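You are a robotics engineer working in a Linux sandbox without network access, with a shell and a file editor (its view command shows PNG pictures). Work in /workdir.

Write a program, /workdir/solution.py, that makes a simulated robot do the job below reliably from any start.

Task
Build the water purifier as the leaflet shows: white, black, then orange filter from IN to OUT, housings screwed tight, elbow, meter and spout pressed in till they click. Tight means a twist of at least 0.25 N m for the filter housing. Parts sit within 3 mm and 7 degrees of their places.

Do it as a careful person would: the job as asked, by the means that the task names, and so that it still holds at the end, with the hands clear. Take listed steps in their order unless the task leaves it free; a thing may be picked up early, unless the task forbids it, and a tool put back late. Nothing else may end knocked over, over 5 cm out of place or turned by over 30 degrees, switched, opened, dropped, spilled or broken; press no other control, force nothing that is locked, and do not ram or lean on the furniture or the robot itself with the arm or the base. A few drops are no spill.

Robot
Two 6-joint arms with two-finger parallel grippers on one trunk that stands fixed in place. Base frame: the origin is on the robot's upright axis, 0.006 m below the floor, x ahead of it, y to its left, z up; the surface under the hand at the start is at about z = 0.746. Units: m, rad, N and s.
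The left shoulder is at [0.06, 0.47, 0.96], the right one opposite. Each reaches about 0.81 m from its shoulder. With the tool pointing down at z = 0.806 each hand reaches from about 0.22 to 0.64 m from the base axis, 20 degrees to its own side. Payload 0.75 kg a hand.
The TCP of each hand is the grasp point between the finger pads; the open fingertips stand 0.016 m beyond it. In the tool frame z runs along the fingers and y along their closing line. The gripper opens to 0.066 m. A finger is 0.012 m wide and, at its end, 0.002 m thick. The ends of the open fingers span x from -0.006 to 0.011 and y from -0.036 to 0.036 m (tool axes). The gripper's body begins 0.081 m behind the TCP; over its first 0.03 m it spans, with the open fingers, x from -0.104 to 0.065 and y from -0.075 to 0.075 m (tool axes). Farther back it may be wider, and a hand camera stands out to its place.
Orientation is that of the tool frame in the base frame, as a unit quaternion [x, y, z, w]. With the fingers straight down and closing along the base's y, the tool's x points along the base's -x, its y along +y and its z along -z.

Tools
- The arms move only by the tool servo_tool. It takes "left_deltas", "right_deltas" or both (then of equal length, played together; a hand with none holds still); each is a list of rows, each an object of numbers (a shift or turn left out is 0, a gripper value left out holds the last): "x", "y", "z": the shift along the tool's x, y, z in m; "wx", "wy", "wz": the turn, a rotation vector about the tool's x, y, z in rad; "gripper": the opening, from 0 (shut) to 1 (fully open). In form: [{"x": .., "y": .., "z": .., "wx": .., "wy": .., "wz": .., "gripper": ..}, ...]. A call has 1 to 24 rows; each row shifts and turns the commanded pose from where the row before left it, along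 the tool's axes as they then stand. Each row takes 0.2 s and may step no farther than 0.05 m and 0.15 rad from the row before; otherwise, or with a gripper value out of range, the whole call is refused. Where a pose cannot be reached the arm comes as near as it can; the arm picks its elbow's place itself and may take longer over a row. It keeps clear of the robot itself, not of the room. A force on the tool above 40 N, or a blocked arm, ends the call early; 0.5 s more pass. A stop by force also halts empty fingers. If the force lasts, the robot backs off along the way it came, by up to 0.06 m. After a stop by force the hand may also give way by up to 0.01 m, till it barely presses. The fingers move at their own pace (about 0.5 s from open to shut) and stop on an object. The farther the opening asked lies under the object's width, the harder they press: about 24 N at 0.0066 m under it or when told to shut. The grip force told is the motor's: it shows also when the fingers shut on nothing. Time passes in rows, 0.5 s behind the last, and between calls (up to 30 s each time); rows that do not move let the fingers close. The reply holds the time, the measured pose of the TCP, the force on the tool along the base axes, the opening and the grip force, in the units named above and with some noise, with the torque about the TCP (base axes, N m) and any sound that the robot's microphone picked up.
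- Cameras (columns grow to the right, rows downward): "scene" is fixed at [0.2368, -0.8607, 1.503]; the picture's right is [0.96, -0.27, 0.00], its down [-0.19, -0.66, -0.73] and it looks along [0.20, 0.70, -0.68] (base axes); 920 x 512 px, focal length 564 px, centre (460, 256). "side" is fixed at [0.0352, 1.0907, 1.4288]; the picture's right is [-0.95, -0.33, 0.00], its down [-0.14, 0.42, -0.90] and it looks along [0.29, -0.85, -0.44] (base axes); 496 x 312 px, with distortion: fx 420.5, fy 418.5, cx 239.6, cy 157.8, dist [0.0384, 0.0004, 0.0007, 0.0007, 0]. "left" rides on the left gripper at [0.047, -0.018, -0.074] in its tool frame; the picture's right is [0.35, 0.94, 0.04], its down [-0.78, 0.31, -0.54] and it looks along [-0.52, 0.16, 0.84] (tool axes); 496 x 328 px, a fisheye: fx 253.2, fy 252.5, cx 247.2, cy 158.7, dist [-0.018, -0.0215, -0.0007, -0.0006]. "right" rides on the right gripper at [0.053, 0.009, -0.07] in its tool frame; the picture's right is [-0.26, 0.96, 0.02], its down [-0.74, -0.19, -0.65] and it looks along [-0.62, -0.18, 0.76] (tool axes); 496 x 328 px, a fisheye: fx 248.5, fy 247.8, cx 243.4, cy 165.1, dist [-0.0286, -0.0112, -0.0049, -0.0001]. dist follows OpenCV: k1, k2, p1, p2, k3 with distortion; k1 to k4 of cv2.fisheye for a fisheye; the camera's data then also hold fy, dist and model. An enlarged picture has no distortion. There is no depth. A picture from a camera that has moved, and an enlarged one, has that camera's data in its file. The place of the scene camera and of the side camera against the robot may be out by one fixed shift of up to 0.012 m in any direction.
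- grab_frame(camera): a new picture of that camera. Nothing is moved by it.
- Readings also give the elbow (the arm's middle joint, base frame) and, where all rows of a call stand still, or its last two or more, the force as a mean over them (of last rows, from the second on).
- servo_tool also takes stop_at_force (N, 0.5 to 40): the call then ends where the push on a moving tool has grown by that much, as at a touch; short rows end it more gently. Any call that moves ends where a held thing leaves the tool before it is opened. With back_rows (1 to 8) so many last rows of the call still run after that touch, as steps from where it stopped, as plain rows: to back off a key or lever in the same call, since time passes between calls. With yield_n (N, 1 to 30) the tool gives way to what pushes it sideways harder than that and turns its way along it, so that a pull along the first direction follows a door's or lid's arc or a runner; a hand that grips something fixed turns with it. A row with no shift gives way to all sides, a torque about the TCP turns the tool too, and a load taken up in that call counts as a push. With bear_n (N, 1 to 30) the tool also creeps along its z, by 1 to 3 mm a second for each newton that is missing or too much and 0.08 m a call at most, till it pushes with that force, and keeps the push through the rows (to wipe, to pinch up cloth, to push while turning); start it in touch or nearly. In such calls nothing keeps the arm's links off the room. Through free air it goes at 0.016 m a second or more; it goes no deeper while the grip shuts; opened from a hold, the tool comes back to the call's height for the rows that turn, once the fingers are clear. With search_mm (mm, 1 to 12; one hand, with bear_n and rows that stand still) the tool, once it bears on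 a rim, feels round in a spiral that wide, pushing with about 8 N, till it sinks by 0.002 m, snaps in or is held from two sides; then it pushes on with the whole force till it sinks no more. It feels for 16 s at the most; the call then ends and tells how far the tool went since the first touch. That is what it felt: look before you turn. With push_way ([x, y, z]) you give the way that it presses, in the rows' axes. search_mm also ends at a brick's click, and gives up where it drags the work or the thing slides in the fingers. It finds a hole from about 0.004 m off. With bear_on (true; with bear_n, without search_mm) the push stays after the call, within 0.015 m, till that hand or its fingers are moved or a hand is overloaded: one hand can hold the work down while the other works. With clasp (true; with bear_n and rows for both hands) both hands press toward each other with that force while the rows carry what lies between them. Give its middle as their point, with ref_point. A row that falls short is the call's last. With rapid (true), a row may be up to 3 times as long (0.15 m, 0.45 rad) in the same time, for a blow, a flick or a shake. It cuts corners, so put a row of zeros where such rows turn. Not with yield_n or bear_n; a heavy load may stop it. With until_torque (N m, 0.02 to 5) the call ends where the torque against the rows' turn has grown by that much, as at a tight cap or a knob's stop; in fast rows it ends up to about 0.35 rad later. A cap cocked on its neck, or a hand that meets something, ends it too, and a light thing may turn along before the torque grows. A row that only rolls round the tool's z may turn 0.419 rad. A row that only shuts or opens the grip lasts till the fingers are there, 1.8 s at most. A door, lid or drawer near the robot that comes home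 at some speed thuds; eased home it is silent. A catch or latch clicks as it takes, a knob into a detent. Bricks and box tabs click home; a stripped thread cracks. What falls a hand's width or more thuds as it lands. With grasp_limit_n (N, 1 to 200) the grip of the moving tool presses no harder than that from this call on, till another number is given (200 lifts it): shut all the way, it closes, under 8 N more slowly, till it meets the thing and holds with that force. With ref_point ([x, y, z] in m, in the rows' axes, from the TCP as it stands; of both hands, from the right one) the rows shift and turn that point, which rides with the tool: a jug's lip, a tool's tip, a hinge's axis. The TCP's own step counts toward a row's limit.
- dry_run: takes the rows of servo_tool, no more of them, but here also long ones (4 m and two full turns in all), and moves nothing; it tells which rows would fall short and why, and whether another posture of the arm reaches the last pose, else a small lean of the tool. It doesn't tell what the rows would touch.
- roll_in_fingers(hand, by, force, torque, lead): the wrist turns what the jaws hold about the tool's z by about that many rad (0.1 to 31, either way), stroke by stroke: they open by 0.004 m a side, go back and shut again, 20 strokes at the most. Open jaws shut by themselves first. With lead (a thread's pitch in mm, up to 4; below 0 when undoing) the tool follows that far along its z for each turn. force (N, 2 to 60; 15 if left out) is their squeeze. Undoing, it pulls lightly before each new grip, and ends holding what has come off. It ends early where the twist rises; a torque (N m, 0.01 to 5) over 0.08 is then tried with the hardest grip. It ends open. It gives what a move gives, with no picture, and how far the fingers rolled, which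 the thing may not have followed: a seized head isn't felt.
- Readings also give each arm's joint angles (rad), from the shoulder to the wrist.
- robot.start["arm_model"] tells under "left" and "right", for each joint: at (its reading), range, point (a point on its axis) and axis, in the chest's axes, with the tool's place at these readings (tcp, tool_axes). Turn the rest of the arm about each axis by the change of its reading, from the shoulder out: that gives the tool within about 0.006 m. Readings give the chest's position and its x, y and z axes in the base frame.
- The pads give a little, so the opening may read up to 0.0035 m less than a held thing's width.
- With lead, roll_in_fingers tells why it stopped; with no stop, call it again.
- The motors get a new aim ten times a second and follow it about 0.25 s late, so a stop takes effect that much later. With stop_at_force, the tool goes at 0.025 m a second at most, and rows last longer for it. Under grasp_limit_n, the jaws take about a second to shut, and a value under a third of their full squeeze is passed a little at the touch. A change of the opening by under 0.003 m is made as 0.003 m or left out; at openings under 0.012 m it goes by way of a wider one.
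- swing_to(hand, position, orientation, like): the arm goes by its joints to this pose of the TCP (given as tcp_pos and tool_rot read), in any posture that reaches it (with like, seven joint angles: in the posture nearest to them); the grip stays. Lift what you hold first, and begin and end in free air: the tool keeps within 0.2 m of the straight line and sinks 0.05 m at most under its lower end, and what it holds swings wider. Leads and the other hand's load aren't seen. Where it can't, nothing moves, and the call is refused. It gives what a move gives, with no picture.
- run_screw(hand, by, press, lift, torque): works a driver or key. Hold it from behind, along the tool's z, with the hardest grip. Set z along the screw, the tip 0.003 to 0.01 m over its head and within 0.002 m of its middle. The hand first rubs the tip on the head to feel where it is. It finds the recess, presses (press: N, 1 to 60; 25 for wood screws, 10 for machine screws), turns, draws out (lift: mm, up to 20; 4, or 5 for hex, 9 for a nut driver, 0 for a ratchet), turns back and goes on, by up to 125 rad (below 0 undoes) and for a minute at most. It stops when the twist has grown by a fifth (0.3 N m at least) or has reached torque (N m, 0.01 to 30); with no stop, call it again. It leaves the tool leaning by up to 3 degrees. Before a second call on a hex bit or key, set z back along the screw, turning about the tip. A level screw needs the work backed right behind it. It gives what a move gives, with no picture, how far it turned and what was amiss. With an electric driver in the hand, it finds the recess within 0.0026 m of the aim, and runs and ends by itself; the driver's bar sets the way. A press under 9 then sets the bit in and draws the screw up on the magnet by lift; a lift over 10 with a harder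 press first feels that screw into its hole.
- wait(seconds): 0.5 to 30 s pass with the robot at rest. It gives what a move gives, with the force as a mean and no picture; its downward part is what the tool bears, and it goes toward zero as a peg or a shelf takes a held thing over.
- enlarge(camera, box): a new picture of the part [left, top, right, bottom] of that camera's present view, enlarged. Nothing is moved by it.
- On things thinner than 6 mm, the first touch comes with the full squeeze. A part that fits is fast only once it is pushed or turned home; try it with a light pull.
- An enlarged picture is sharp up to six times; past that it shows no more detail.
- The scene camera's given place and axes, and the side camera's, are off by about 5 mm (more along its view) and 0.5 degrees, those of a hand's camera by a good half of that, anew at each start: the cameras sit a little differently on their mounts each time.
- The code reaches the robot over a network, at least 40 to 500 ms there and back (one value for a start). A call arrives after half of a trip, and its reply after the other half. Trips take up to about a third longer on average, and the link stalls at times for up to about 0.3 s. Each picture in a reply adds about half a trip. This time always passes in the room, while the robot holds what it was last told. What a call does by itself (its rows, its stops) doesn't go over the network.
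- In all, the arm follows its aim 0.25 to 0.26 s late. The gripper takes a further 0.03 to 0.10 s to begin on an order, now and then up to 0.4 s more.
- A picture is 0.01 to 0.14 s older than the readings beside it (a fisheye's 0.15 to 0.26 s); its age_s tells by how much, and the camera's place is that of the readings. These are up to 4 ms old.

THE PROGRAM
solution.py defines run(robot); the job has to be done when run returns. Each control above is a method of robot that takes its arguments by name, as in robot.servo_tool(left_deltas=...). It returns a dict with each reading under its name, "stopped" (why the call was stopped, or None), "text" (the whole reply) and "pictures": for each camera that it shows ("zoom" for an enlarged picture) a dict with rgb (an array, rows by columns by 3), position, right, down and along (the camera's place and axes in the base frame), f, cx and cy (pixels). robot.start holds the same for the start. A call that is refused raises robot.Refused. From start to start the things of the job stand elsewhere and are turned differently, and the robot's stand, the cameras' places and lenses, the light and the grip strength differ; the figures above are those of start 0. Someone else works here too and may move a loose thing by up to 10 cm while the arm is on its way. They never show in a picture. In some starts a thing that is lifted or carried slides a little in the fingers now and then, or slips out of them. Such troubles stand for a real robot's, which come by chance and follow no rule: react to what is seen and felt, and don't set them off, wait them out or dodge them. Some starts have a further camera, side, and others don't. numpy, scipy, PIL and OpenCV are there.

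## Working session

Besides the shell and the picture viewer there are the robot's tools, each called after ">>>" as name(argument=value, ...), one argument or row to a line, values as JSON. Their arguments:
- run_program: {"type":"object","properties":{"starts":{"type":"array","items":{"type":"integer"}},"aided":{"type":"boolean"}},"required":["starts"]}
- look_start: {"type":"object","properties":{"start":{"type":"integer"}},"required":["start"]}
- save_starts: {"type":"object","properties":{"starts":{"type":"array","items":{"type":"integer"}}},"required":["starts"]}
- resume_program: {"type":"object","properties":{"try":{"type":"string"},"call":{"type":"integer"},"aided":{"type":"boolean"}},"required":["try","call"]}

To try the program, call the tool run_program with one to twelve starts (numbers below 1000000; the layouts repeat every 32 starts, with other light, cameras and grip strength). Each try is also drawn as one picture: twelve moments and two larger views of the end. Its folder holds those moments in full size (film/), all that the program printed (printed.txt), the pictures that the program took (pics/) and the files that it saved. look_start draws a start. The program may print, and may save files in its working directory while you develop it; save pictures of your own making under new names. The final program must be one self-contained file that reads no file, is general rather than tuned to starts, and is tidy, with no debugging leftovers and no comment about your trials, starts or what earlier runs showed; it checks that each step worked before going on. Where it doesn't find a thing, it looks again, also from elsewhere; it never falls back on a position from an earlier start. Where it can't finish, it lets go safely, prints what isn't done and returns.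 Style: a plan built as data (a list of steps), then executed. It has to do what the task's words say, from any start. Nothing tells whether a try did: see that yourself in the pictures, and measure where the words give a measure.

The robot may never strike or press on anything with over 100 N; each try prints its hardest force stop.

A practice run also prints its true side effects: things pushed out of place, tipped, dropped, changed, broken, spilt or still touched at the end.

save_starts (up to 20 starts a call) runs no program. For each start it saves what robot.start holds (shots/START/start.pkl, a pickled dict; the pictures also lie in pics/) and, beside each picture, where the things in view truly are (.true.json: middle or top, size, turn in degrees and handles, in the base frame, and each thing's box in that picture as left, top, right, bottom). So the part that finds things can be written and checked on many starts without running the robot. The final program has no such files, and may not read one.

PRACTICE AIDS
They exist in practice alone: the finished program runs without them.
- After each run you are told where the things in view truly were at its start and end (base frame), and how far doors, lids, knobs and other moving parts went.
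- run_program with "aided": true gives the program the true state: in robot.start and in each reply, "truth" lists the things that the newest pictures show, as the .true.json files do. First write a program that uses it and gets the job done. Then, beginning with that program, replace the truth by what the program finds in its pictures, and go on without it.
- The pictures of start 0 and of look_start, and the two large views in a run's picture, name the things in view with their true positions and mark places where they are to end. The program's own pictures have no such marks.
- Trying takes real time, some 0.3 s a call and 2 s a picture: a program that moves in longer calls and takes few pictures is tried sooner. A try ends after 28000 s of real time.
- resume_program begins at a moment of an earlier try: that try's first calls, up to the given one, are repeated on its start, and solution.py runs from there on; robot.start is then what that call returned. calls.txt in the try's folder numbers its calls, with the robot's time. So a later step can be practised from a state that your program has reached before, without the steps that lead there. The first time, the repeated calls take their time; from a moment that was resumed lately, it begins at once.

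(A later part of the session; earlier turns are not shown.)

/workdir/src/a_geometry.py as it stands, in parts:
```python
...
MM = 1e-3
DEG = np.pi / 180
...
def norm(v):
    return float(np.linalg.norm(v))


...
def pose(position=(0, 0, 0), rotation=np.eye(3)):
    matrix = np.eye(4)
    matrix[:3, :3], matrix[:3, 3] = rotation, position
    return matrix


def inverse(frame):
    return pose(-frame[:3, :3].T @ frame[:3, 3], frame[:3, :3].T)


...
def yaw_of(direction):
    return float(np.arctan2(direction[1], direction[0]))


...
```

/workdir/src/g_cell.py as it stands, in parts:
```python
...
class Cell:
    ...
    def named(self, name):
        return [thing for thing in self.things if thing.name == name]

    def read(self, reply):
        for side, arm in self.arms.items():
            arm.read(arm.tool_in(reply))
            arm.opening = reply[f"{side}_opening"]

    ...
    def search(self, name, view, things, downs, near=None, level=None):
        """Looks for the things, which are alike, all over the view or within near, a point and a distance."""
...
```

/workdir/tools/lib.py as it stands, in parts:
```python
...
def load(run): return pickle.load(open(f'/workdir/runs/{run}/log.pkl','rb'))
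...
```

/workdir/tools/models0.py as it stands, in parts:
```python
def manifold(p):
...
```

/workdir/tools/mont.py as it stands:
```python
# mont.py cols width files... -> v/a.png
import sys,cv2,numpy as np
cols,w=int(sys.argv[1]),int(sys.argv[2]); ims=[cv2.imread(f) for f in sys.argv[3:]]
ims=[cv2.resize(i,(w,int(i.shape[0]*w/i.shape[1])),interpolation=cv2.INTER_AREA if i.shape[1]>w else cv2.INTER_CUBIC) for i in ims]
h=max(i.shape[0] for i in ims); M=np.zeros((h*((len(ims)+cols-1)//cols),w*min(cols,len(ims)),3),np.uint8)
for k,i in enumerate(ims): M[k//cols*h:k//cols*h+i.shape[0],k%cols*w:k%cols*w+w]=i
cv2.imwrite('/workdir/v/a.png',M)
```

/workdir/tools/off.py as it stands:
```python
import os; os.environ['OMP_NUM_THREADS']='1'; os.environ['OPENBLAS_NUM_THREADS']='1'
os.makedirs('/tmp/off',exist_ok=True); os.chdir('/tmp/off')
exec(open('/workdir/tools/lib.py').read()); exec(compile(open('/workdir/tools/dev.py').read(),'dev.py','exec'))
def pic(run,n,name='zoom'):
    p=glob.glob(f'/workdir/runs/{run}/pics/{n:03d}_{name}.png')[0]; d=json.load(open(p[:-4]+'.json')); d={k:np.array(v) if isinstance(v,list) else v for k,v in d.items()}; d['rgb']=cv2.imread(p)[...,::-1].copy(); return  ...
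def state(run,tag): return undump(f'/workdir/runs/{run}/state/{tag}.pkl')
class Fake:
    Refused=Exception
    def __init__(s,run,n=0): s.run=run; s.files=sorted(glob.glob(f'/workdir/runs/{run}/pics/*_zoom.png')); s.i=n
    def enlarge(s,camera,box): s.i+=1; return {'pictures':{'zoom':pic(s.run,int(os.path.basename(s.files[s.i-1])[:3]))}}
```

>>> run_program(
  starts=[1,3,4,5,6,7,8,9,10,11,12,13],
)

```text
start 1: the program ran to its end; ended at 122 s after 109 calls; force stops 0; side effects: none; picture: runs/008_start1/film.png
truly, at the start (base frame, m): sealing ring middle [0.384, 0.002, 0.765], turned -91.0 degrees; white filter middle [0.662, -0.125, 0.796], turned -47.0 degrees; filter plug middle [0.575, -0.255, 0.757], turned -30.0 degrees; sealing ring middle [0.379, -0.088, 0.765], turned -98.0 degrees; black filter middle [0.618, -0.331, 0.796], turned -26.0 degrees; filter plug middle [0.685, 0.114, 0.757], turned -90.0 degrees; sealing ring middle [0.374, -0.178, 0.765], turned -112.0 degrees; orange filter middle [0.502, -0.285, 0.796], turned 15.0 degrees; filter plug middle [0.726, -0.428, 0.757], turned 13.0 degrees; inlet strainer middle [0.457, -0.357, 0.757], turned 38.0 degrees; flow restrictor middle [0.501, -0.336, 0.757], turned 88.0 degrees; filter housing middle [0.66, 0.026, 0.778], turned 82.0 degrees; filter housing middle [0.462, 0.501, 0.778], turned 150.0 degrees; filter housing middle [0.524, 0.385, 0.778], turned 4.0 degrees; inlet elbow middle [0.347, 0.302, 0.758], turned 121.0 degrees; pressure meter middle [0.687, 0.398, 0.769], turned -3.0 degrees
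truly, at the end (base frame, m): sealing ring middle [0.384, 0.002, 0.765], turned -91.0 degrees; white filter middle [0.662, -0.125, 0.796], turned -47.0 degrees; filter plug middle [0.575, -0.255, 0.757], turned -30.0 degrees; sealing ring middle [0.379, -0.088, 0.765], turned -98.0 degrees; black filter middle [0.618, -0.331, 0.796], turned -26.0 degrees; filter plug middle [0.685, 0.114, 0.757], turned -90.0 degrees; sealing ring middle [0.374, -0.178, 0.765], turned -112.0 degrees; orange filter middle [0.502, -0.285, 0.796], turned 15.0 degrees; filter plug middle [0.726, -0.428, 0.757], turned 13.0 degrees; inlet strainer middle [0.457, -0.357, 0.757], turned 38.0 degrees; flow restrictor middle [0.501, -0.336, 0.757], turned 88.0 degrees; filter housing middle [0.66, 0.026, 0.778], turned 82.0 degrees; filter housing middle [0.462, 0.501, 0.778], turned 150.0 degrees; filter housing middle [0.524, 0.385, 0.778], turned 4.0 degrees; inlet elbow middle [0.347, 0.302, 0.758], turned 121.0 degrees; pressure meter middle [0.687, 0.398, 0.769], turned -3.0 degrees
missing ['plug'] []
calls 109 pics 74 sim 122s cpu 12s mem 318MB

start 3: the program ran to its end; ended at 143 s after 88 calls; force stops 0; side effects: none; picture: runs/008_start3/film.png
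truly, at the start (base frame, m): sealing ring middle [0.323, -0.09, 0.765], turned -86.0 degrees; white filter middle [0.424, -0.435, 0.796], turned -17.0 degrees; filter plug middle [0.467, -0.328, 0.757], turned -79.0 degrees; sealing ring middle [0.324, -0.177, 0.765], turned 71.0 degrees; black filter middle [0.644, -0.181, 0.796], turned 19.0 degrees; filter plug middle [0.496, -0.297, 0.757], turned 31.0 degrees; sealing ring middle [0.327, -0.265, 0.765], turned 92.0 degrees; orange filter middle [0.576, -0.345, 0.796], turned -93.0 degrees; filter plug middle [0.668, -0.335, 0.757], turned 20.0 degrees; inlet strainer middle [0.585, -0.109, 0.757], turned -106.0 degrees; flow restrictor middle [0.604, -0.267, 0.757], turned -158.0 degrees; filter housing middle [0.374, 0.369, 0.778], turned 157.0 degrees; filter housing middle [0.6, 0.188, 0.778], turned 62.0 degrees; filter housing middle [0.452, 0.257, 0.778], turned 12.0 degrees; inlet elbow middle [0.492, 0.127, 0.758], turned 112.0 degrees; pressure meter middle [0.505, 0.364, 0.769], turned 4.0 degrees
truly, at the end (base frame, m): sealing ring middle [0.323, -0.09, 0.765], turned -86.0 degrees; white filter middle [0.424, -0.435, 0.796], turned -17.0 degrees; filter plug middle [0.467, -0.328, 0.757], turned -79.0 degrees; sealing ring middle [0.324, -0.177, 0.765], turned 71.0 degrees; black filter middle [0.644, -0.181, 0.796], turned 19.0 degrees; filter plug middle [0.496, -0.297, 0.757], turned 31.0 degrees; sealing ring middle [0.327, -0.265, 0.765], turned 92.0 degrees; orange filter middle [0.576, -0.345, 0.796], turned -93.0 degrees; filter plug middle [0.668, -0.335, 0.757], turned 20.0 degrees; inlet strainer middle [0.585, -0.109, 0.757], turned -106.0 degrees; flow restrictor middle [0.604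, -0.267, 0.757], turned -158.0 degrees; filter housing middle [0.374, 0.369, 0.778], turned 157.0 degrees; filter housing middle [0.6, 0.188, 0.778], turned 62.0 degrees; filter housing middle [0.452, 0.257, 0.778], turned 12.0 degrees; inlet elbow middle [0.492, 0.127, 0.758], turned 112.0 degrees; pressure meter middle [0.505, 0.364, 0.769], turned 4.0 degrees
missing [] []
calls 88 pics 53 sim 142s cpu 10s mem 278MB

start 4: the program ran to its end; ended at 119 s after 97 calls; force stops 0; side effects: none; picture: runs/008_start4/film.png
truly, at the start (base frame, m): sealing ring middle [0.3, -0.055, 0.753], turned 102.0 degrees; white filter middle [0.503, -0.623, 0.784], turned -110.0 degrees; filter plug middle [0.498, -0.489, 0.745], turned 161.0 degrees; sealing ring middle [0.314, -0.149, 0.753], turned -103.0 degrees; black filter middle [0.42, -0.418, 0.784], turned -172.0 degrees; filter plug middle [0.245, -0.23, 0.745], turned 74.0 degrees; sealing ring middle [0.329, -0.234, 0.753], turned 95.0 degrees; orange filter middle [0.537, -0.334, 0.784], turned -136.0 degrees; filter plug middle [0.347, -0.323, 0.745], turned -168.0 degrees; inlet strainer middle [0.249, 0.06, 0.746], turned -166.0 degrees; flow restrictor middle [0.324, -0.511, 0.746], turned 4.0 degrees; filter housing middle [0.568, 0.115, 0.766], turned 127.0 degrees; filter housing middle [0.363, 0.386, 0.766], turned -84.0 degrees; filter housing middle [0.43, 0.106, 0.766], turned 130.0 degrees; inlet elbow middle [0.322, 0.251, 0.747], turned 156.0 degrees; pressure meter middle [0.258, 0.293, 0.758], turned 50.0 degrees
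truly, at the end (base frame, m): sealing ring middle [0.3, -0.055, 0.753], turned 102.0 degrees; white filter middle [0.503, -0.623, 0.784], turned -110.0 degrees; filter plug middle [0.498, -0.489, 0.745], turned 161.0 degrees; sealing ring middle [0.314, -0.149, 0.753], turned -103.0 degrees; black filter middle [0.42, -0.418, 0.784], turned -172.0 degrees; filter plug middle [0.245, -0.23, 0.745], turned 74.0 degrees; sealing ring middle [0.329, -0.234, 0.753], turned 95.0 degrees; orange filter middle [0.537, -0.334, 0.784], turned -136.0 degrees; filter plug middle [0.347, -0.323, 0.745], turned -168.0 degrees; inlet strainer middle [0.249, 0.06, 0.746], turned -166.0 degrees; flow restrictor middle [0.324, -0.511, 0.746], turned 4.0 degrees; filter housing middle [0.568, 0.115, 0.766], turned 127.0 degrees; filter housing middle [0.363, 0.386, 0.766], turned -84.0 degrees; filter housing middle [0.43, 0.106, 0.766], turned 130.0 degrees; inlet elbow middle [0.322, 0.251, 0.747], turned 156.0 degrees; pressure meter middle [0.258, 0.293, 0.758], turned 50.0 degrees
missing ['elbow'] ['elbow']
calls 97 pics 62 sim 119s cpu 15s mem 281MB

start 5: the program ran to its end; ended at 115 s after 87 calls; force stops 0; side effects: none; picture: runs/008_start5/film.png
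truly, at the start (base frame, m): sealing ring middle [0.288, 0.019, 0.76], turned -77.0 degrees; white filter middle [0.36, -0.308, 0.791], turned -105.0 degrees; filter plug middle [0.59, -0.313, 0.752], turned 13.0 degrees; sealing ring middle [0.31, -0.068, 0.76], turned -79.0 degrees; black filter middle [0.327, -0.412, 0.791], turned -60.0 degrees; filter plug middle [0.617, -0.452, 0.752], turned -28.0 degrees; sealing ring middle [0.332, -0.155, 0.76], turned 104.0 degrees; orange filter middle [0.509, -0.328, 0.791], turned -87.0 degrees; filter plug middle [0.612, -0.104, 0.752], turned -151.0 degrees; inlet strainer middle [0.597, -0.173, 0.753], turned -79.0 degrees; flow restrictor middle [0.527, 0.133, 0.753], turned 151.0 degrees; filter housing middle [0.595, 0.045, 0.773], turned -57.0 degrees; filter housing middle [0.404, 0.373, 0.773], turned 14.0 degrees; filter housing middle [0.711, 0.251, 0.773], turned -70.0 degrees; inlet elbow middle [0.329, 0.101, 0.753], turned -76.0 degrees; pressure meter middle [0.542, 0.215, 0.765], turned -55.0 degrees
truly, at the end (base frame, m): sealing ring middle [0.288, 0.019, 0.76], turned -77.0 degrees; white filter middle [0.36, -0.308, 0.791], turned -105.0 degrees; filter plug middle [0.59, -0.313, 0.752], turned 13.0 degrees; sealing ring middle [0.31, -0.068, 0.76], turned -79.0 degrees; black filter middle [0.327, -0.412, 0.791], turned -60.0 degrees; filter plug middle [0.617, -0.452, 0.752], turned -28.0 degrees; sealing ring middle [0.332, -0.155, 0.76], turned 104.0 degrees; orange filter middle [0.509, -0.328, 0.791], turned -87.0 degrees; filter plug middle [0.612, -0.104, 0.752], turned -151.0 degrees; inlet strainer middle [0.597, -0.173, 0.753], turned -79.0 degrees; flow restrictor middle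 [0.527, 0.133, 0.753], turned 151.0 degrees; filter housing middle [0.595, 0.045, 0.773], turned -57.0 degrees; filter housing middle [0.404, 0.373, 0.773], turned 14.0 degrees; filter housing middle [0.711, 0.251, 0.773], turned -70.0 degrees; inlet elbow middle [0.329, 0.101, 0.753], turned -76.0 degrees; pressure meter middle [0.542, 0.215, 0.765], turned -55.0 degrees
missing [] []
calls 87 pics 53 sim 115s cpu 10s mem 281MB

start 6: the program ran to its end; ended at 139 s after 104 calls; force stops 0; side effects: none; picture: runs/008_start6/film.png
truly, at the start (base frame, m): sealing ring middle [0.381, -0.022, 0.754], turned 105.0 degrees; white filter middle [0.618, -0.27, 0.785], turned 71.0 degrees; filter plug middle [0.405, -0.273, 0.746], turned -68.0 degrees; sealing ring middle [0.406, -0.114, 0.754], turned -76.0 degrees; black filter middle [0.453, -0.445, 0.785], turned -121.0 degrees; filter plug middle [0.526, -0.415, 0.746], turned -168.0 degrees; sealing ring middle [0.43, -0.201, 0.754], turned 105.0 degrees; orange filter middle [0.713, -0.117, 0.785], turned -107.0 degrees; filter plug middle [0.428, -0.35, 0.746], turned -54.0 degrees; inlet strainer middle [0.366, 0.348, 0.747], turned 93.0 degrees; flow restrictor middle [0.704, -0.559, 0.747], turned -149.0 degrees; filter housing middle [0.659, 0.136, 0.767], turned -65.0 degrees; filter housing middle [0.529, 0.211, 0.767], turned 101.0 degrees; filter housing middle [0.482, 0.408, 0.767], turned 66.0 degrees; inlet elbow middle [0.485, 0.114, 0.747], turned 137.0 degrees; pressure meter middle [0.718, 0.329, 0.759], turned 27.0 degrees
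truly, at the end (base frame, m): sealing ring middle [0.381, -0.022, 0.754], turned 105.0 degrees; white filter middle [0.618, -0.27, 0.785], turned 71.0 degrees; filter plug middle [0.405, -0.273, 0.746], turned -68.0 degrees; sealing ring middle [0.406, -0.114, 0.754], turned -76.0 degrees; black filter middle [0.453, -0.445, 0.785], turned -121.0 degrees; filter plug middle [0.526, -0.415, 0.746], turned -168.0 degrees; sealing ring middle [0.43, -0.201, 0.754], turned 105.0 degrees; orange filter middle [0.713, -0.117, 0.785], turned -107.0 degrees; filter plug middle [0.428, -0.35, 0.746], turned -54.0 degrees; inlet strainer middle [0.366, 0.348, 0.747], turned 93.0 degrees; flow restrictor middle [0.704, -0.559, 0.747], turned -149.0 degrees; filter housing middle [0.659, 0.136, 0.767], turned -65.0 degrees; filter housing middle [0.529, 0.211, 0.767], turned 101.0 degrees; filter housing middle [0.482, 0.408, 0.767], turned 66.0 degrees; inlet elbow middle [0.485, 0.114, 0.747], turned 137.0 degrees; pressure meter middle [0.718, 0.329, 0.759], turned 27.0 degrees
missing [] []
calls 104 pics 69 sim 138s cpu 12s mem 290MB

start 7: the program ran to its end; ended at 116 s after 90 calls; force stops 0; side effects: none; picture: runs/008_start7/film.png
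truly, at the start (base frame, m): sealing ring middle [0.329, -0.007, 0.76], turned -72.0 degrees; white filter middle [0.516, -0.571, 0.791], turned 61.0 degrees; filter plug middle [0.536, -0.264, 0.752], turned -168.0 degrees; sealing ring middle [0.327, -0.096, 0.76], turned -92.0 degrees; black filter middle [0.44, -0.246, 0.791], turned -58.0 degrees; filter plug middle [0.313, -0.328, 0.752], turned 52.0 degrees; sealing ring middle [0.326, -0.187, 0.76], turned 89.0 degrees; orange filter middle [0.601, -0.117, 0.791], turned -127.0 degrees; filter plug middle [0.462, -0.321, 0.752], turned -112.0 degrees; inlet strainer middle [0.287, -0.266, 0.752], turned 10.0 degrees; flow restrictor middle [0.372, 0.428, 0.752], turned 30.0 degrees; filter housing middle [0.534, 0.157, 0.773], turned -5.0 degrees; filter housing middle [0.553, 0.25, 0.773], turned -20.0 degrees; filter housing middle [0.438, 0.32, 0.773], turned 59.0 degrees; inlet elbow middle [0.351, 0.109, 0.753], turned -3.0 degrees; pressure meter middle [0.304, 0.371, 0.764], turned 23.0 degrees
truly, at the end (base frame, m): sealing ring middle [0.329, -0.007, 0.76], turned -72.0 degrees; white filter middle [0.516, -0.571, 0.791], turned 61.0 degrees; filter plug middle [0.536, -0.264, 0.752], turned -168.0 degrees; sealing ring middle [0.327, -0.096, 0.76], turned -92.0 degrees; black filter middle [0.44, -0.246, 0.791], turned -58.0 degrees; filter plug middle [0.313, -0.328, 0.752], turned 52.0 degrees; sealing ring middle [0.326, -0.187, 0.76], turned 89.0 degrees; orange filter middle [0.601, -0.117, 0.791], turned -127.0 degrees; filter plug middle [0.462, -0.321, 0.752], turned -112.0 degrees; inlet strainer middle [0.287, -0.266, 0.752], turned 10.0 degrees; flow restrictor middle [0.372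, 0.428, 0.752], turned 30.0 degrees; filter housing middle [0.534, 0.157, 0.773], turned -5.0 degrees; filter housing middle [0.553, 0.25, 0.773], turned -20.0 degrees; filter housing middle [0.438, 0.32, 0.773], turned 59.0 degrees; inlet elbow middle [0.351, 0.109, 0.753], turned -3.0 degrees; pressure meter middle [0.304, 0.371, 0.764], turned 23.0 degrees
missing [] []
calls 90 pics 53 sim 116s cpu 11s mem 290MB

start 8: the program ran to its end; ended at 123 s after 87 calls; force stops 0; side effects: none; picture: runs/008_start8/film.png
truly, at the start (base frame, m): sealing ring middle [0.328, -0.089, 0.76], turned -91.0 degrees; white filter middle [0.386, -0.556, 0.791], turned -137.0 degrees; filter plug middle [0.554, -0.185, 0.752], turned -3.0 degrees; sealing ring middle [0.321, -0.178, 0.76], turned -95.0 degrees; black filter middle [0.32, -0.452, 0.791], turned -173.0 degrees; filter plug middle [0.344, 0.048, 0.752], turned -35.0 degrees; sealing ring middle [0.312, -0.27, 0.76], turned 90.0 degrees; orange filter middle [0.597, -0.056, 0.791], turned 62.0 degrees; filter plug middle [0.556, -0.239, 0.752], turned 9.0 degrees; inlet strainer middle [0.621, -0.553, 0.752], turned -70.0 degrees; flow restrictor middle [0.548, -0.309, 0.752], turned -139.0 degrees; filter housing middle [0.581, 0.054, 0.773], turned 91.0 degrees; filter housing middle [0.457, 0.209, 0.773], turned 6.0 degrees; filter housing middle [0.624, 0.201, 0.773], turned 39.0 degrees; inlet elbow middle [0.317, 0.272, 0.753], turned 176.0 degrees; pressure meter middle [0.608, 0.315, 0.764], turned 110.0 degrees
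truly, at the end (base frame, m): sealing ring middle [0.328, -0.089, 0.76], turned -91.0 degrees; white filter middle [0.386, -0.556, 0.791], turned -137.0 degrees; filter plug middle [0.554, -0.185, 0.752], turned -3.0 degrees; sealing ring middle [0.321, -0.178, 0.76], turned -95.0 degrees; black filter middle [0.32, -0.452, 0.791], turned -173.0 degrees; filter plug middle [0.344, 0.048, 0.752], turned -35.0 degrees; sealing ring middle [0.312, -0.27, 0.76], turned 90.0 degrees; orange filter middle [0.597, -0.056, 0.791], turned 62.0 degrees; filter plug middle [0.556, -0.239, 0.752], turned 9.0 degrees; inlet strainer middle [0.621, -0.553, 0.752], turned -70.0 degrees; flow restrictor middle [0.548, -0.309, 0.752], turned -139.0 degrees; filter housing middle [0.581, 0.054, 0.773], turned 91.0 degrees; filter housing middle [0.457, 0.209, 0.773], turned 6.0 degrees; filter housing middle [0.624, 0.201, 0.773], turned 39.0 degrees; inlet elbow middle [0.317, 0.272, 0.753], turned 176.0 degrees; pressure meter middle [0.608, 0.315, 0.764], turned 110.0 degrees
missing [] []
calls 87 pics 53 sim 123s cpu 11s mem 271MB

start 9: the program ran to its end; ended at 105 s after 97 calls; force stops 0; side effects: none; picture: runs/008_start9/film.png
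truly, at the start (base frame, m): sealing ring middle [0.39, 0.195, 0.75], turned 98.0 degrees; white filter middle [0.423, -0.157, 0.781], turned -172.0 degrees; filter plug middle [0.69, -0.205, 0.742], turned -8.0 degrees; sealing ring middle [0.403, 0.106, 0.75], turned 98.0 degrees; black filter middle [0.542, -0.132, 0.781], turned -157.0 degrees; filter plug middle [0.346, -0.078, 0.742], turned -20.0 degrees; sealing ring middle [0.416, 0.017, 0.75], turned 95.0 degrees; orange filter middle [0.437, -0.242, 0.781], turned 125.0 degrees; filter plug middle [0.584, -0.225, 0.742], turned 8.0 degrees; inlet strainer middle [0.557, -0.249, 0.743], turned -40.0 degrees; flow restrictor middle [0.662, 0.406, 0.743], turned -31.0 degrees; filter housing middle [0.661, -0.054, 0.764], turned 88.0 degrees; filter housing middle [0.706, 0.193, 0.764], turned 79.0 degrees; filter housing middle [0.789, 0.455, 0.764], turned -52.0 degrees; inlet elbow middle [0.622, 0.517, 0.744], turned 149.0 degrees; pressure meter middle [0.552, 0.348, 0.755], turned 151.0 degrees
truly, at the end (base frame, m): sealing ring middle [0.39, 0.195, 0.75], turned 98.0 degrees; white filter middle [0.423, -0.157, 0.781], turned -172.0 degrees; filter plug middle [0.69, -0.205, 0.742], turned -8.0 degrees; sealing ring middle [0.403, 0.106, 0.75], turned 98.0 degrees; black filter middle [0.542, -0.132, 0.781], turned -157.0 degrees; filter plug middle [0.346, -0.078, 0.742], turned -20.0 degrees; sealing ring middle [0.416, 0.017, 0.75], turned 95.0 degrees; orange filter middle [0.437, -0.242, 0.781], turned 125.0 degrees; filter plug middle [0.584, -0.225, 0.742], turned 8.0 degrees; inlet strainer middle [0.557, -0.249, 0.743], turned -40.0 degrees; flow restrictor middle [0.662, 0.406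, 0.743], turned -31.0 degrees; filter housing middle [0.661, -0.054, 0.764], turned 88.0 degrees; filter housing middle [0.706, 0.193, 0.764], turned 79.0 degrees; filter housing middle [0.789, 0.455, 0.764], turned -52.0 degrees; inlet elbow middle [0.622, 0.517, 0.744], turned 149.0 degrees; pressure meter middle [0.552, 0.348, 0.755], turned 151.0 degrees
missing [] []
calls 97 pics 63 sim 104s cpu 11s mem 232MB

start 10: the program ran to its end; ended at 59 s after 68 calls; force stops 0; side effects: none; picture: runs/008_start10/film.png
truly, at the start (base frame, m): sealing ring middle [0.347, -0.067, 0.76], turned 91.0 degrees; white filter middle [0.674, -0.396, 0.791], turned -35.0 degrees; filter plug middle [0.667, -0.152, 0.752], turned -140.0 degrees; sealing ring middle [0.35, -0.158, 0.76], turned 95.0 degrees; black filter middle [0.627, -0.539, 0.791], turned 4.0 degrees; filter plug middle [0.361, 0.0, 0.752], turned 173.0 degrees; sealing ring middle [0.351, -0.247, 0.76], turned -91.0 degrees; orange filter middle [0.511, -0.414, 0.791], turned -31.0 degrees; filter plug middle [0.643, -0.078, 0.752], turned 74.0 degrees; inlet strainer middle [0.401, -0.446, 0.752], turned 94.0 degrees; flow restrictor middle [0.621, -0.334, 0.752], turned 102.0 degrees; filter housing middle [0.463, 0.325, 0.773], turned -77.0 degrees; filter housing middle [0.514, 0.161, 0.773], turned -12.0 degrees; filter housing middle [0.709, 0.277, 0.773], turned 7.0 degrees; inlet elbow middle [0.611, 0.374, 0.753], turned -126.0 degrees; pressure meter middle [0.305, 0.293, 0.764], turned -56.0 degrees
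truly, at the end (base frame, m): sealing ring middle [0.347, -0.067, 0.76], turned 91.0 degrees; white filter middle [0.674, -0.396, 0.791], turned -35.0 degrees; filter plug middle [0.667, -0.152, 0.752], turned -140.0 degrees; sealing ring middle [0.35, -0.158, 0.76], turned 95.0 degrees; black filter middle [0.627, -0.539, 0.791], turned 4.0 degrees; filter plug middle [0.361, 0.0, 0.752], turned 173.0 degrees; sealing ring middle [0.351, -0.247, 0.76], turned -91.0 degrees; orange filter middle [0.511, -0.414, 0.791], turned -31.0 degrees; filter plug middle [0.643, -0.078, 0.752], turned 74.0 degrees; inlet strainer middle [0.401, -0.446, 0.752], turned 94.0 degrees; flow restrictor middle [0.621, -0.334, 0.752], turned 102.0 degrees; filter housing middle [0.463, 0.325, 0.773], turned -77.0 degrees; filter housing middle [0.514, 0.161, 0.773], turned -12.0 degrees; filter housing middle [0.709, 0.277, 0.773], turned 7.0 degrees; inlet elbow middle [0.611, 0.374, 0.753], turned -126.0 degrees; pressure meter middle [0.305, 0.293, 0.764], turned -56.0 degrees
Traceback (most recent call last):
  File "solution.py", line 1668, in run
    for side in HANDS: w.calibrate(side)
                       ~~~~~~~~~~~^^^^^^
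  File "solution.py", line 1569, in calibrate
    raise Trouble(f"the {side} hand's camera did not see the manifold often enough")
<run_path>.Trouble: the left hand's camera did not see the manifold often enough
calls 68 pics 51 sim 58s cpu 10s mem 282MB

start 11: the program ran to its end; ended at 120 s after 87 calls; force stops 0; side effects: none; picture: runs/008_start11/film.png
truly, at the start (base frame, m): sealing ring middle [0.286, -0.14, 0.763], turned 84.0 degrees; white filter middle [0.569, -0.164, 0.794], turned -24.0 degrees; filter plug middle [0.606, -0.211, 0.755], turned 159.0 degrees; sealing ring middle [0.284, -0.23, 0.763], turned -72.0 degrees; black filter middle [0.588, -0.332, 0.794], turned -48.0 degrees; filter plug middle [0.467, -0.467, 0.755], turned -87.0 degrees; sealing ring middle [0.282, -0.32, 0.763], turned 93.0 degrees; orange filter middle [0.271, -0.505, 0.794], turned -152.0 degrees; filter plug middle [0.324, -0.389, 0.755], turned 140.0 degrees; inlet strainer middle [0.395, -0.531, 0.756], turned -25.0 degrees; flow restrictor middle [0.353, -0.348, 0.756], turned 71.0 degrees; filter housing middle [0.473, 0.064, 0.777], turned 44.0 degrees; filter housing middle [0.328, 0.325, 0.777], turned 87.0 degrees; filter housing middle [0.644, 0.063, 0.777], turned -30.0 degrees; inlet elbow middle [0.434, 0.184, 0.757], turned 118.0 degrees; pressure meter middle [0.652, 0.266, 0.768], turned -106.0 degrees
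truly, at the end (base frame, m): sealing ring middle [0.286, -0.14, 0.763], turned 84.0 degrees; white filter middle [0.569, -0.164, 0.794], turned -24.0 degrees; filter plug middle [0.606, -0.211, 0.755], turned 159.0 degrees; sealing ring middle [0.284, -0.23, 0.763], turned -72.0 degrees; black filter middle [0.588, -0.332, 0.794], turned -48.0 degrees; filter plug middle [0.467, -0.467, 0.755], turned -87.0 degrees; sealing ring middle [0.282, -0.32, 0.763], turned 93.0 degrees; orange filter middle [0.271, -0.505, 0.794], turned -152.0 degrees; filter plug middle [0.324, -0.389, 0.755], turned 140.0 degrees; inlet strainer middle [0.395, -0.531, 0.756], turned -25.0 degrees; flow restrictor middle [0.353, -0.348, 0.756], turned 71.0 degrees; filter housing middle [0.473, 0.064, 0.777], turned 44.0 degrees; filter housing middle [0.328, 0.325, 0.777], turned 87.0 degrees; filter housing middle [0.644, 0.063, 0.777], turned -30.0 degrees; inlet elbow middle [0.434, 0.184, 0.757], turned 118.0 degrees; pressure meter middle [0.652, 0.266, 0.768], turned -106.0 degrees
missing [] []
calls 87 pics 53 sim 120s cpu 11s mem 295MB

start 12: the program ran to its end; ended at 146 s after 101 calls; force stops 0; side effects: none; picture: runs/008_start12/film.png
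truly, at the start (base frame, m): sealing ring middle [0.338, -0.015, 0.766], turned -101.0 degrees; white filter middle [0.36, -0.443, 0.797], turned -95.0 degrees; filter plug middle [0.418, 0.289, 0.758], turned -72.0 degrees; sealing ring middle [0.324, -0.101, 0.766], turned -99.0 degrees; black filter middle [0.34, -0.365, 0.797], turned -5.0 degrees; filter plug middle [0.616, -0.177, 0.758], turned 133.0 degrees; sealing ring middle [0.306, -0.192, 0.766], turned 98.0 degrees; orange filter middle [0.615, -0.33, 0.797], turned -100.0 degrees; filter plug middle [0.533, -0.515, 0.758], turned 177.0 degrees; inlet strainer middle [0.494, -0.456, 0.758], turned 137.0 degrees; flow restrictor middle [0.267, -0.318, 0.758], turned -134.0 degrees; filter housing middle [0.612, 0.084, 0.779], turned 97.0 degrees; filter housing middle [0.299, 0.267, 0.779], turned -94.0 degrees; filter housing middle [0.529, 0.378, 0.779], turned 43.0 degrees; inlet elbow middle [0.359, 0.341, 0.759], turned -134.0 degrees; pressure meter middle [0.327, 0.081, 0.77], turned 107.0 degrees
truly, at the end (base frame, m): sealing ring middle [0.338, -0.015, 0.766], turned -101.0 degrees; white filter middle [0.36, -0.443, 0.797], turned -95.0 degrees; filter plug middle [0.418, 0.289, 0.758], turned -72.0 degrees; sealing ring middle [0.324, -0.101, 0.766], turned -99.0 degrees; black filter middle [0.34, -0.365, 0.797], turned -5.0 degrees; filter plug middle [0.616, -0.177, 0.758], turned 133.0 degrees; sealing ring middle [0.306, -0.192, 0.766], turned 98.0 degrees; orange filter middle [0.615, -0.33, 0.797], turned -100.0 degrees; filter plug middle [0.533, -0.515, 0.758], turned 177.0 degrees; inlet strainer middle [0.494, -0.456, 0.758], turned 137.0 degrees; flow restrictor middle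 [0.267, -0.318, 0.758], turned -134.0 degrees; filter housing middle [0.612, 0.084, 0.779], turned 97.0 degrees; filter housing middle [0.299, 0.267, 0.779], turned -94.0 degrees; filter housing middle [0.529, 0.378, 0.779], turned 43.0 degrees; inlet elbow middle [0.359, 0.341, 0.759], turned -134.0 degrees; pressure meter middle [0.327, 0.081, 0.77], turned 107.0 degrees
missing [] []
calls 101 pics 64 sim 145s cpu 11s mem 285MB

start 13: the program ran to its end; ended at 113 s after 88 calls; force stops 0; side effects: none; picture: runs/008_start13/film.png
truly, at the start (base frame, m): sealing ring middle [0.338, 0.031, 0.757], turned -91.0 degrees; white filter middle [0.579, -0.346, 0.788], turned 134.0 degrees; filter plug middle [0.309, -0.32, 0.749], turned -80.0 degrees; sealing ring middle [0.334, -0.059, 0.757], turned 88.0 degrees; black filter middle [0.532, -0.429, 0.788], turned -44.0 degrees; filter plug middle [0.496, -0.501, 0.749], turned 72.0 degrees; sealing ring middle [0.331, -0.155, 0.757], turned 68.0 degrees; orange filter middle [0.564, -0.125, 0.788], turned 36.0 degrees; filter plug middle [0.469, 0.237, 0.749], turned 69.0 degrees; inlet strainer middle [0.38, -0.33, 0.75], turned 66.0 degrees; flow restrictor middle [0.391, -0.212, 0.75], turned 172.0 degrees; filter housing middle [0.581, -0.013, 0.77], turned -94.0 degrees; filter housing middle [0.576, 0.207, 0.77], turned -99.0 degrees; filter housing middle [0.452, 0.364, 0.77], turned 69.0 degrees; inlet elbow middle [0.448, 0.148, 0.75], turned -88.0 degrees; pressure meter middle [0.615, 0.323, 0.762], turned -8.0 degrees
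truly, at the end (base frame, m): sealing ring middle [0.338, 0.031, 0.757], turned -91.0 degrees; white filter middle [0.579, -0.346, 0.788], turned 134.0 degrees; filter plug middle [0.309, -0.32, 0.749], turned -80.0 degrees; sealing ring middle [0.334, -0.059, 0.757], turned 88.0 degrees; black filter middle [0.532, -0.429, 0.788], turned -44.0 degrees; filter plug middle [0.496, -0.501, 0.749], turned 72.0 degrees; sealing ring middle [0.331, -0.155, 0.757], turned 68.0 degrees; orange filter middle [0.564, -0.125, 0.788], turned 36.0 degrees; filter plug middle [0.469, 0.237, 0.749], turned 69.0 degrees; inlet strainer middle [0.38, -0.33, 0.75], turned 66.0 degrees; flow restrictor middle [0.391, -0.212, 0.75], turned 172.0 degrees; filter housing middle [0.581, -0.013, 0.77], turned -94.0 degrees; filter housing middle [0.576, 0.207, 0.77], turned -99.0 degrees; filter housing middle [0.452, 0.364, 0.77], turned 69.0 degrees; inlet elbow middle [0.448, 0.148, 0.75], turned -88.0 degrees; pressure meter middle [0.615, 0.323, 0.762], turned -8.0 degrees
missing [] []
calls 88 pics 53 sim 113s cpu 11s mem 274MB
```

```bash
cd /workdir && cat >> tools/off.py <<'EOF'
TN={'sealing ring':'ring','filter plug':'plug','inlet strainer':'strainer','flow restrictor':'restrictor','filter housing':'housing','inlet elbow':'elbow','pressure meter':'meter'}
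def truth(n):
    out={}
    for f in glob.glob(f'/workdir/shots/{n}/pics/*.true.json'):
        d=json.load(open(f)); d=d if isinstance(d,list) else d['things']
        for t in d: out[(t['name'],tuple(t['centre']))]=(TN.get(t['name'],t['name']),np.array(t['centre']))
    return list(out.values())
EOF
cat > /tmp/t.py <<'EOF'
exec(open('/workdir/tools/off.py').read())
for n in [1,3,4,5,6,7,8,9,10,11,12,13]:
    w=state(f'008_start{n}','cal' if n!=10 else 'survey'); c=w.cell; es=[]
    for name,p in truth(n):
        e=min([t.middle-p for t in c.named(name) if t.parent] or [np.ones(3)],key=norm); es.append((name,e/MM))
    m=np.median([e for _,e in es],0); bad=[(k,e.round(0).tolist()) for k,e in es if norm(e-m)>7]
    H=inverse(c.manifold.pose)@c.holder.pose; S=inverse(c.holder.pose)@c.named('spout')[0].pose
    print(n,m,bad,'holder',H[:2,3]/MM,round(yaw_of(H[:3,0])/DEG),'spout',S[:3,3]/MM,round(yaw_of(S[:3,0])/DEG))
EOF
python3 /tmp/t.py | cut -c1-250; grep -h "see left\|move" runs/008_start10/log.txt | cut -c1-120; grep -h "elbow" runs/008_start4/log.txt | cut -c1-120; grep -c False runs/008*/log.txt | tr '\n' ' '
```

```text
1 [-0.4  0.8 -2.3] [] holder [-68.4 266.7] 18 spout [  0.7 -59.4   7.2] 179
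3 [-2.3  4.1 -2.1] [] holder [-128.3  269.3] 2 spout [  0.8 -58.5   6.5] 180
4 [-4.1 -3.   1. ] [('elbow', [1000.0, 1000.0, 1000.0])] holder [-149.5  296.6] 5 spout [  0.1 -60.    7.4] 68
5 [3.8 5.8 0.3] [] holder [-125.7  314.6] -31 spout [ -1.5 -55.4   4.1] -179
6 [ 5.2 -2.6 -2.9] [('ring', [-18.0, 89.0, -3.0])] holder [-185.5  -37.5] 9 spout [ 1.  55.6  7.1] 85
7 [ 1.5  0.8 -0.8] [] holder [-154.7  293.2] 5 spout [  0.5 -58.8   7.9] -65
8 [-0.7 -2.2 -1.1] [] holder [-149.9  298.7] 0 spout [  0.1 -60.1   7.1] 180
9 [4.1 1.2 2.9] [] holder [-169.9  235.2] 6 spout [  0.5 -59.9   7.6] 179
10 [-5.3  0.  -1.4] [('ring', [1000.0, 1000.0, 1000.0]), ('ring', [1000.0, 1000.0, 1000.0]), ('plug', [276.0, -78.0, -1.0]), ('ring', [1000.0, 1000.0, 1000.0]), ('strainer', [-110.0, 138.0, -1.0])] holder [-153.   314.4] 13 spout [  0.1 -59.4   7.1] 
11 [ 7.1 -3.4 -1.1] [] holder [-164.5  285.2] 14 spout [ -2.3 -62.    8.7] -112
12 [-2.4 -3.6 -0.4] [] holder [-56.1 259.8] 6 spout [  1.9 -55.2   6.2] 177
13 [-8.1 -3.4  1.8] [] holder [-147.6  262.2] 6 spout [ -0.6 -61.4   6.5] 175
   1    4.8   move left 20 err [-1.6 -1.2  1.6  0.3  0.2 -0.1] F [4.2 5.8 4.9] T [-0.01, 0.08, 0.03] op 65.9 
   2    9.1   move right 17 err [ 0.6  2.2  0.7 -0.1  0.3  0.3] F [ 4.3 -5.7  4.5] T [0.17, 0.08, 0.02] op 65.9 
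  49   33.5   move left 28 err [ 1.3  0.5 -0.2 -0.2  0.1  0.2] F [ 0.5 -2.8  3.5] T [0.17, 0.07, 0.08] op 65.9 
  50   33.5    see left fingers True e0.98 c0.97 s1.00 [-0.6 -0.6 -2.5  0.1 -0.1 -0. ]
  52   37.1   move left 8 err [ 0.8  0.1  3.7 -0.2 -0.2 -0.1] F [-6.1 19.7 -4.7] T [-0.22, -0.21, -0.08] op 40.0 
  53   37.1    see left fingers True e0.99 c0.98 s1.00 [ 0.  -0.   0.1  0.  -0.1  0.1]
  55   40.7   move left 8 err [ 2.2  0.4 -5.8  0.2  0.4  0.3] F [ 2.7 -3.3  4.4] T [0.27, 0.17, -0.12] op 65.9 
  56   40.7    see left fingers True e0.99 c0.98 s1.00 [ 0.   0.  -0.1 -0.   0.  -0. ]
  58   44.2   move left 7 err [-0.4 -0.7  0.6  0.2  0.1 -0.3] F [ 8.9 -6.7 -1.2] T [0.09, 0.14, -0.27] op 40.0 
  59   44.2    see left fingers True e0.99 c0.98 s1.00 [-0.  -0.   0.1 -0.  -0.1  0.1]
  59   44.2    see left manifold True e0.69 c0.70 s0.03 [ 2.  -6.3 -1.5  0.8  1.1 -2.1]
  61   49.1   move left 14 err [-0.8 -0.3  2.9 -0.2 -0.2 -0.1] F [  6.9 -11.    3.9] T [0.23, 0.26, -0.01] op 65.9 
  64   55.1   move left 20 err [-0.   0.4 -2.3  0.1  0.2 -0.2] F [ 8.5 -4.7 -1.3] T [-0.13, -0.05, 0.07] op 40.0 
  65   55.1    see left manifold True e0.93 c0.27 s0.79 [ 2.8 -6.5 -9.1 -0.3  0.5 -1.8]
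  67   58.5   move left 6 err [-0.2 -0.5  5.7 -0.1 -0.4 -0.1] F [-18.8   7.7  -5.7] T [-0.01, -0.24, 0.12] op 65.9 
  68   58.5    see left manifold True e0.85 c0.96 s0.99 [ 2.7  3.3 -0.5 -0.7 -0.1  0.1]
  35    9.7   search scene elbow 0/1 0.4s
  47    9.7   search side elbow 0/1 0.4s
  62   47.7   search left elbow 0/1 0.2s
  65   53.0   search left elbow 0/1 0.2s
  68   57.9   search left elbow 0/1 0.3s
  71   62.6   search left elbow 0/1 0.5s
  87   97.1    see right elbow None e0.28 c0.24 s0.16 [ 3.  -7.6  0.4  1.3  5.1 -0.2]
  87   97.1   search right elbow 0/1 0.5s
  90  104.5   search right elbow 0/1 0.2s
  94  113.8   search right elbow 0/1 0.2s
  97  119.1   search right elbow 0/1 0.7s
runs/008_start1/log.txt:2 runs/008_start10/log.txt:0 runs/008_start11/log.txt:0 runs/008_start12/log.txt:2 runs/008_start13/log.txt:0 runs/008_start3/log.txt:0 runs/008_start4/log.txt:0 runs/008_start5/log.txt:0 runs/008_start6/log.txt:8 runs/008_start7/log.txt:0 runs/008_start8/log.txt:0 runs/008_start9/log.txt:1 
```

```bash
cd /workdir && cat > tools/fits.py <<'EOF'
# fits.py cols width pattern run... : montage of the overlays whose log line matches
import sys,re,glob,subprocess
cols,w,pat=sys.argv[1:4]; fs=[]
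for run in sys.argv[4:]:
    lo,hi=0,9999
    if ':' in run: run,lo,hi=run.split(':'); lo,hi=int(lo),int(hi)
    cnt={}
    for l in open(f'/workdir/runs/{run}/log.txt'):
        p=l.split()
        if len(p)>2 and p[2]=='see':
            n=int(p[0]); k=cnt.get(n,0); cnt[n]=k+1; g=sorted(glob.glob(f'/workdir/runs/{run}/fit/{n:04d}_*'))
            if re.search(pat,l) and lo<=n<=hi and k<len(g): fs.append(g[k])
print(len(fs),' '.join(f.split('/')[3][9:]+':'+f.split('/')[-1][:4].lstrip('0') for f in fs[:40])); subprocess.run(['python3','/workdir/tools/mont.py',cols,w]+fs[:40])
EOF
python3 tools/fits.py 7 260 '(holder|spout) True' 008_start{1,4,5,6,7,10,11,12,13} ; grep -h "leaflet\|manifold" runs/008_start10/log.txt | head -4
```

```text
18 1:32 1:49 4:22 4:38 5:22 5:39 6:22 6:55 7:23 7:40 10:22 10:35 11:22 11:39 12:23 12:51 13:22 13:39
  20    9.1    see scene manifold True e0.78 c0.85 s1.00 [ 0.6 -7.3  6.3  0.2 -1.2 -1.6]
  20    9.1   search scene manifold 1/1 3.2s
  21    9.1    see scene leaflet True e0.99 c0.72 s1.00 [-0.   3.9 -0.2 -0.8 -0.2 -2. ]
  21    9.1   search scene leaflet 1/1 0.7s
```

View /workdir/v/a.png

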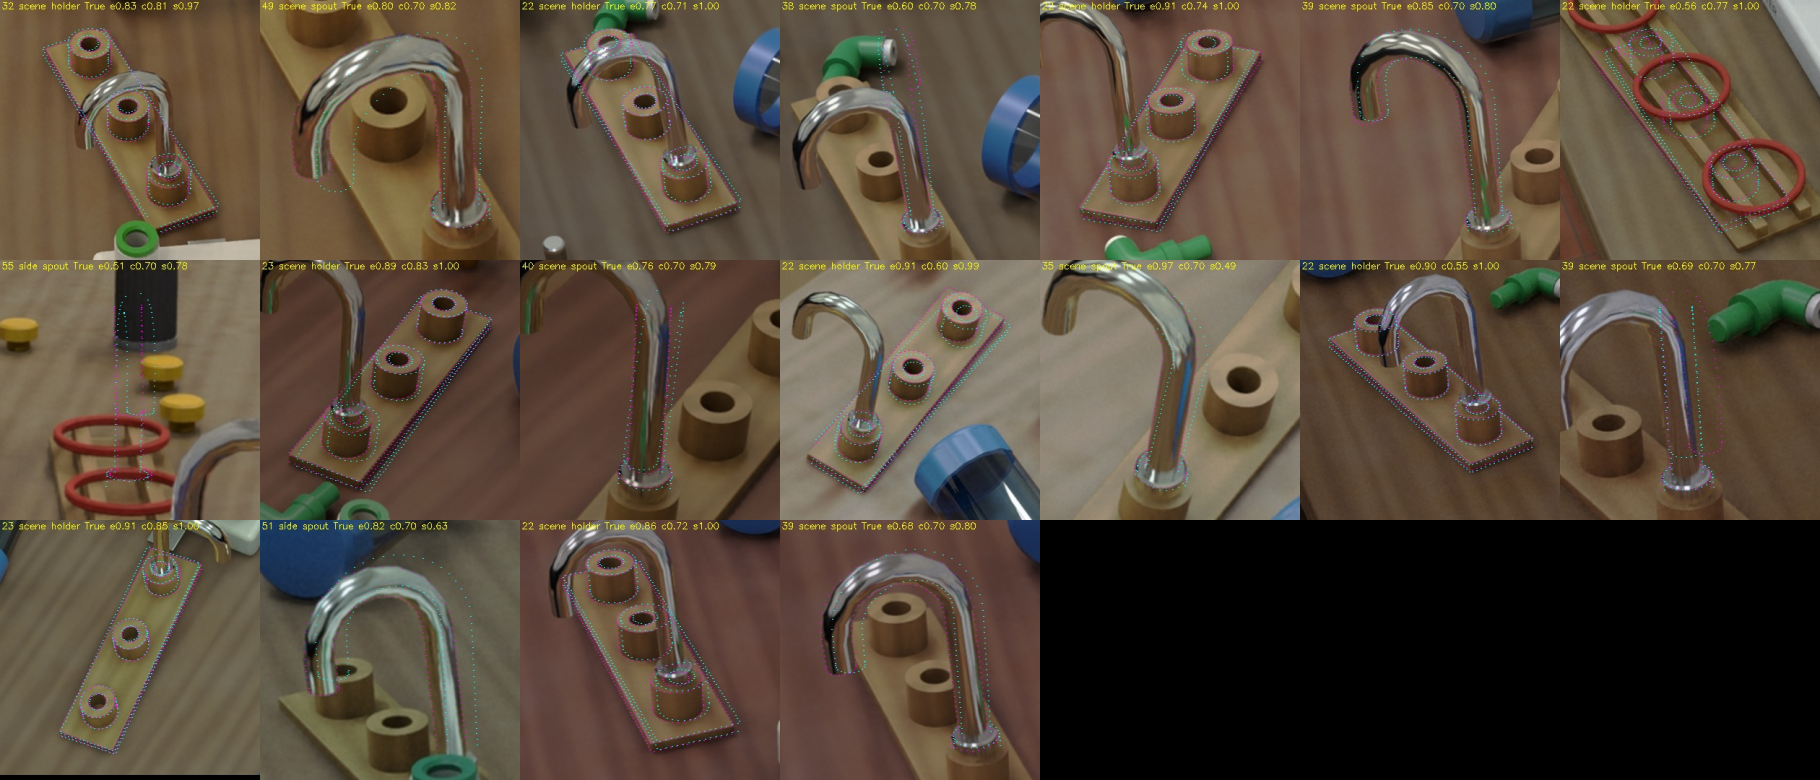

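```bash
cd /workdir/runs/008_start10/pics; ls *zoom.png | tail -7 | tr '\n' ' '; python3 /workdir/tools/mont.py 4 400 000_scene.png $(ls *zoom.png | tail -7); cat > /tmp/t.py <<'EOF'
exec(open('/workdir/tools/off.py').read())
w=state('008_start10','survey'); c=w.cell
for t in c.known: print(t.name,t.middle/MM,round(yaw_of(t.pose[:3,0])/DEG))
EOF
python3 /tmp/t.py | head -5
```

```text
055_zoom.png 059_zoom.png 062_zoom.png 066_zoom.png 069_zoom.png 073_zoom.png 077_zoom.png manifold [ 514.5 -104.1  776.1] 2
leaflet [ 361.6 -124.8  872.2] 2
holder [381.  206.  753.6] 15
housing [703.8 276.8 771.5] -1
housing [508.9 161.  771.5] -12
```

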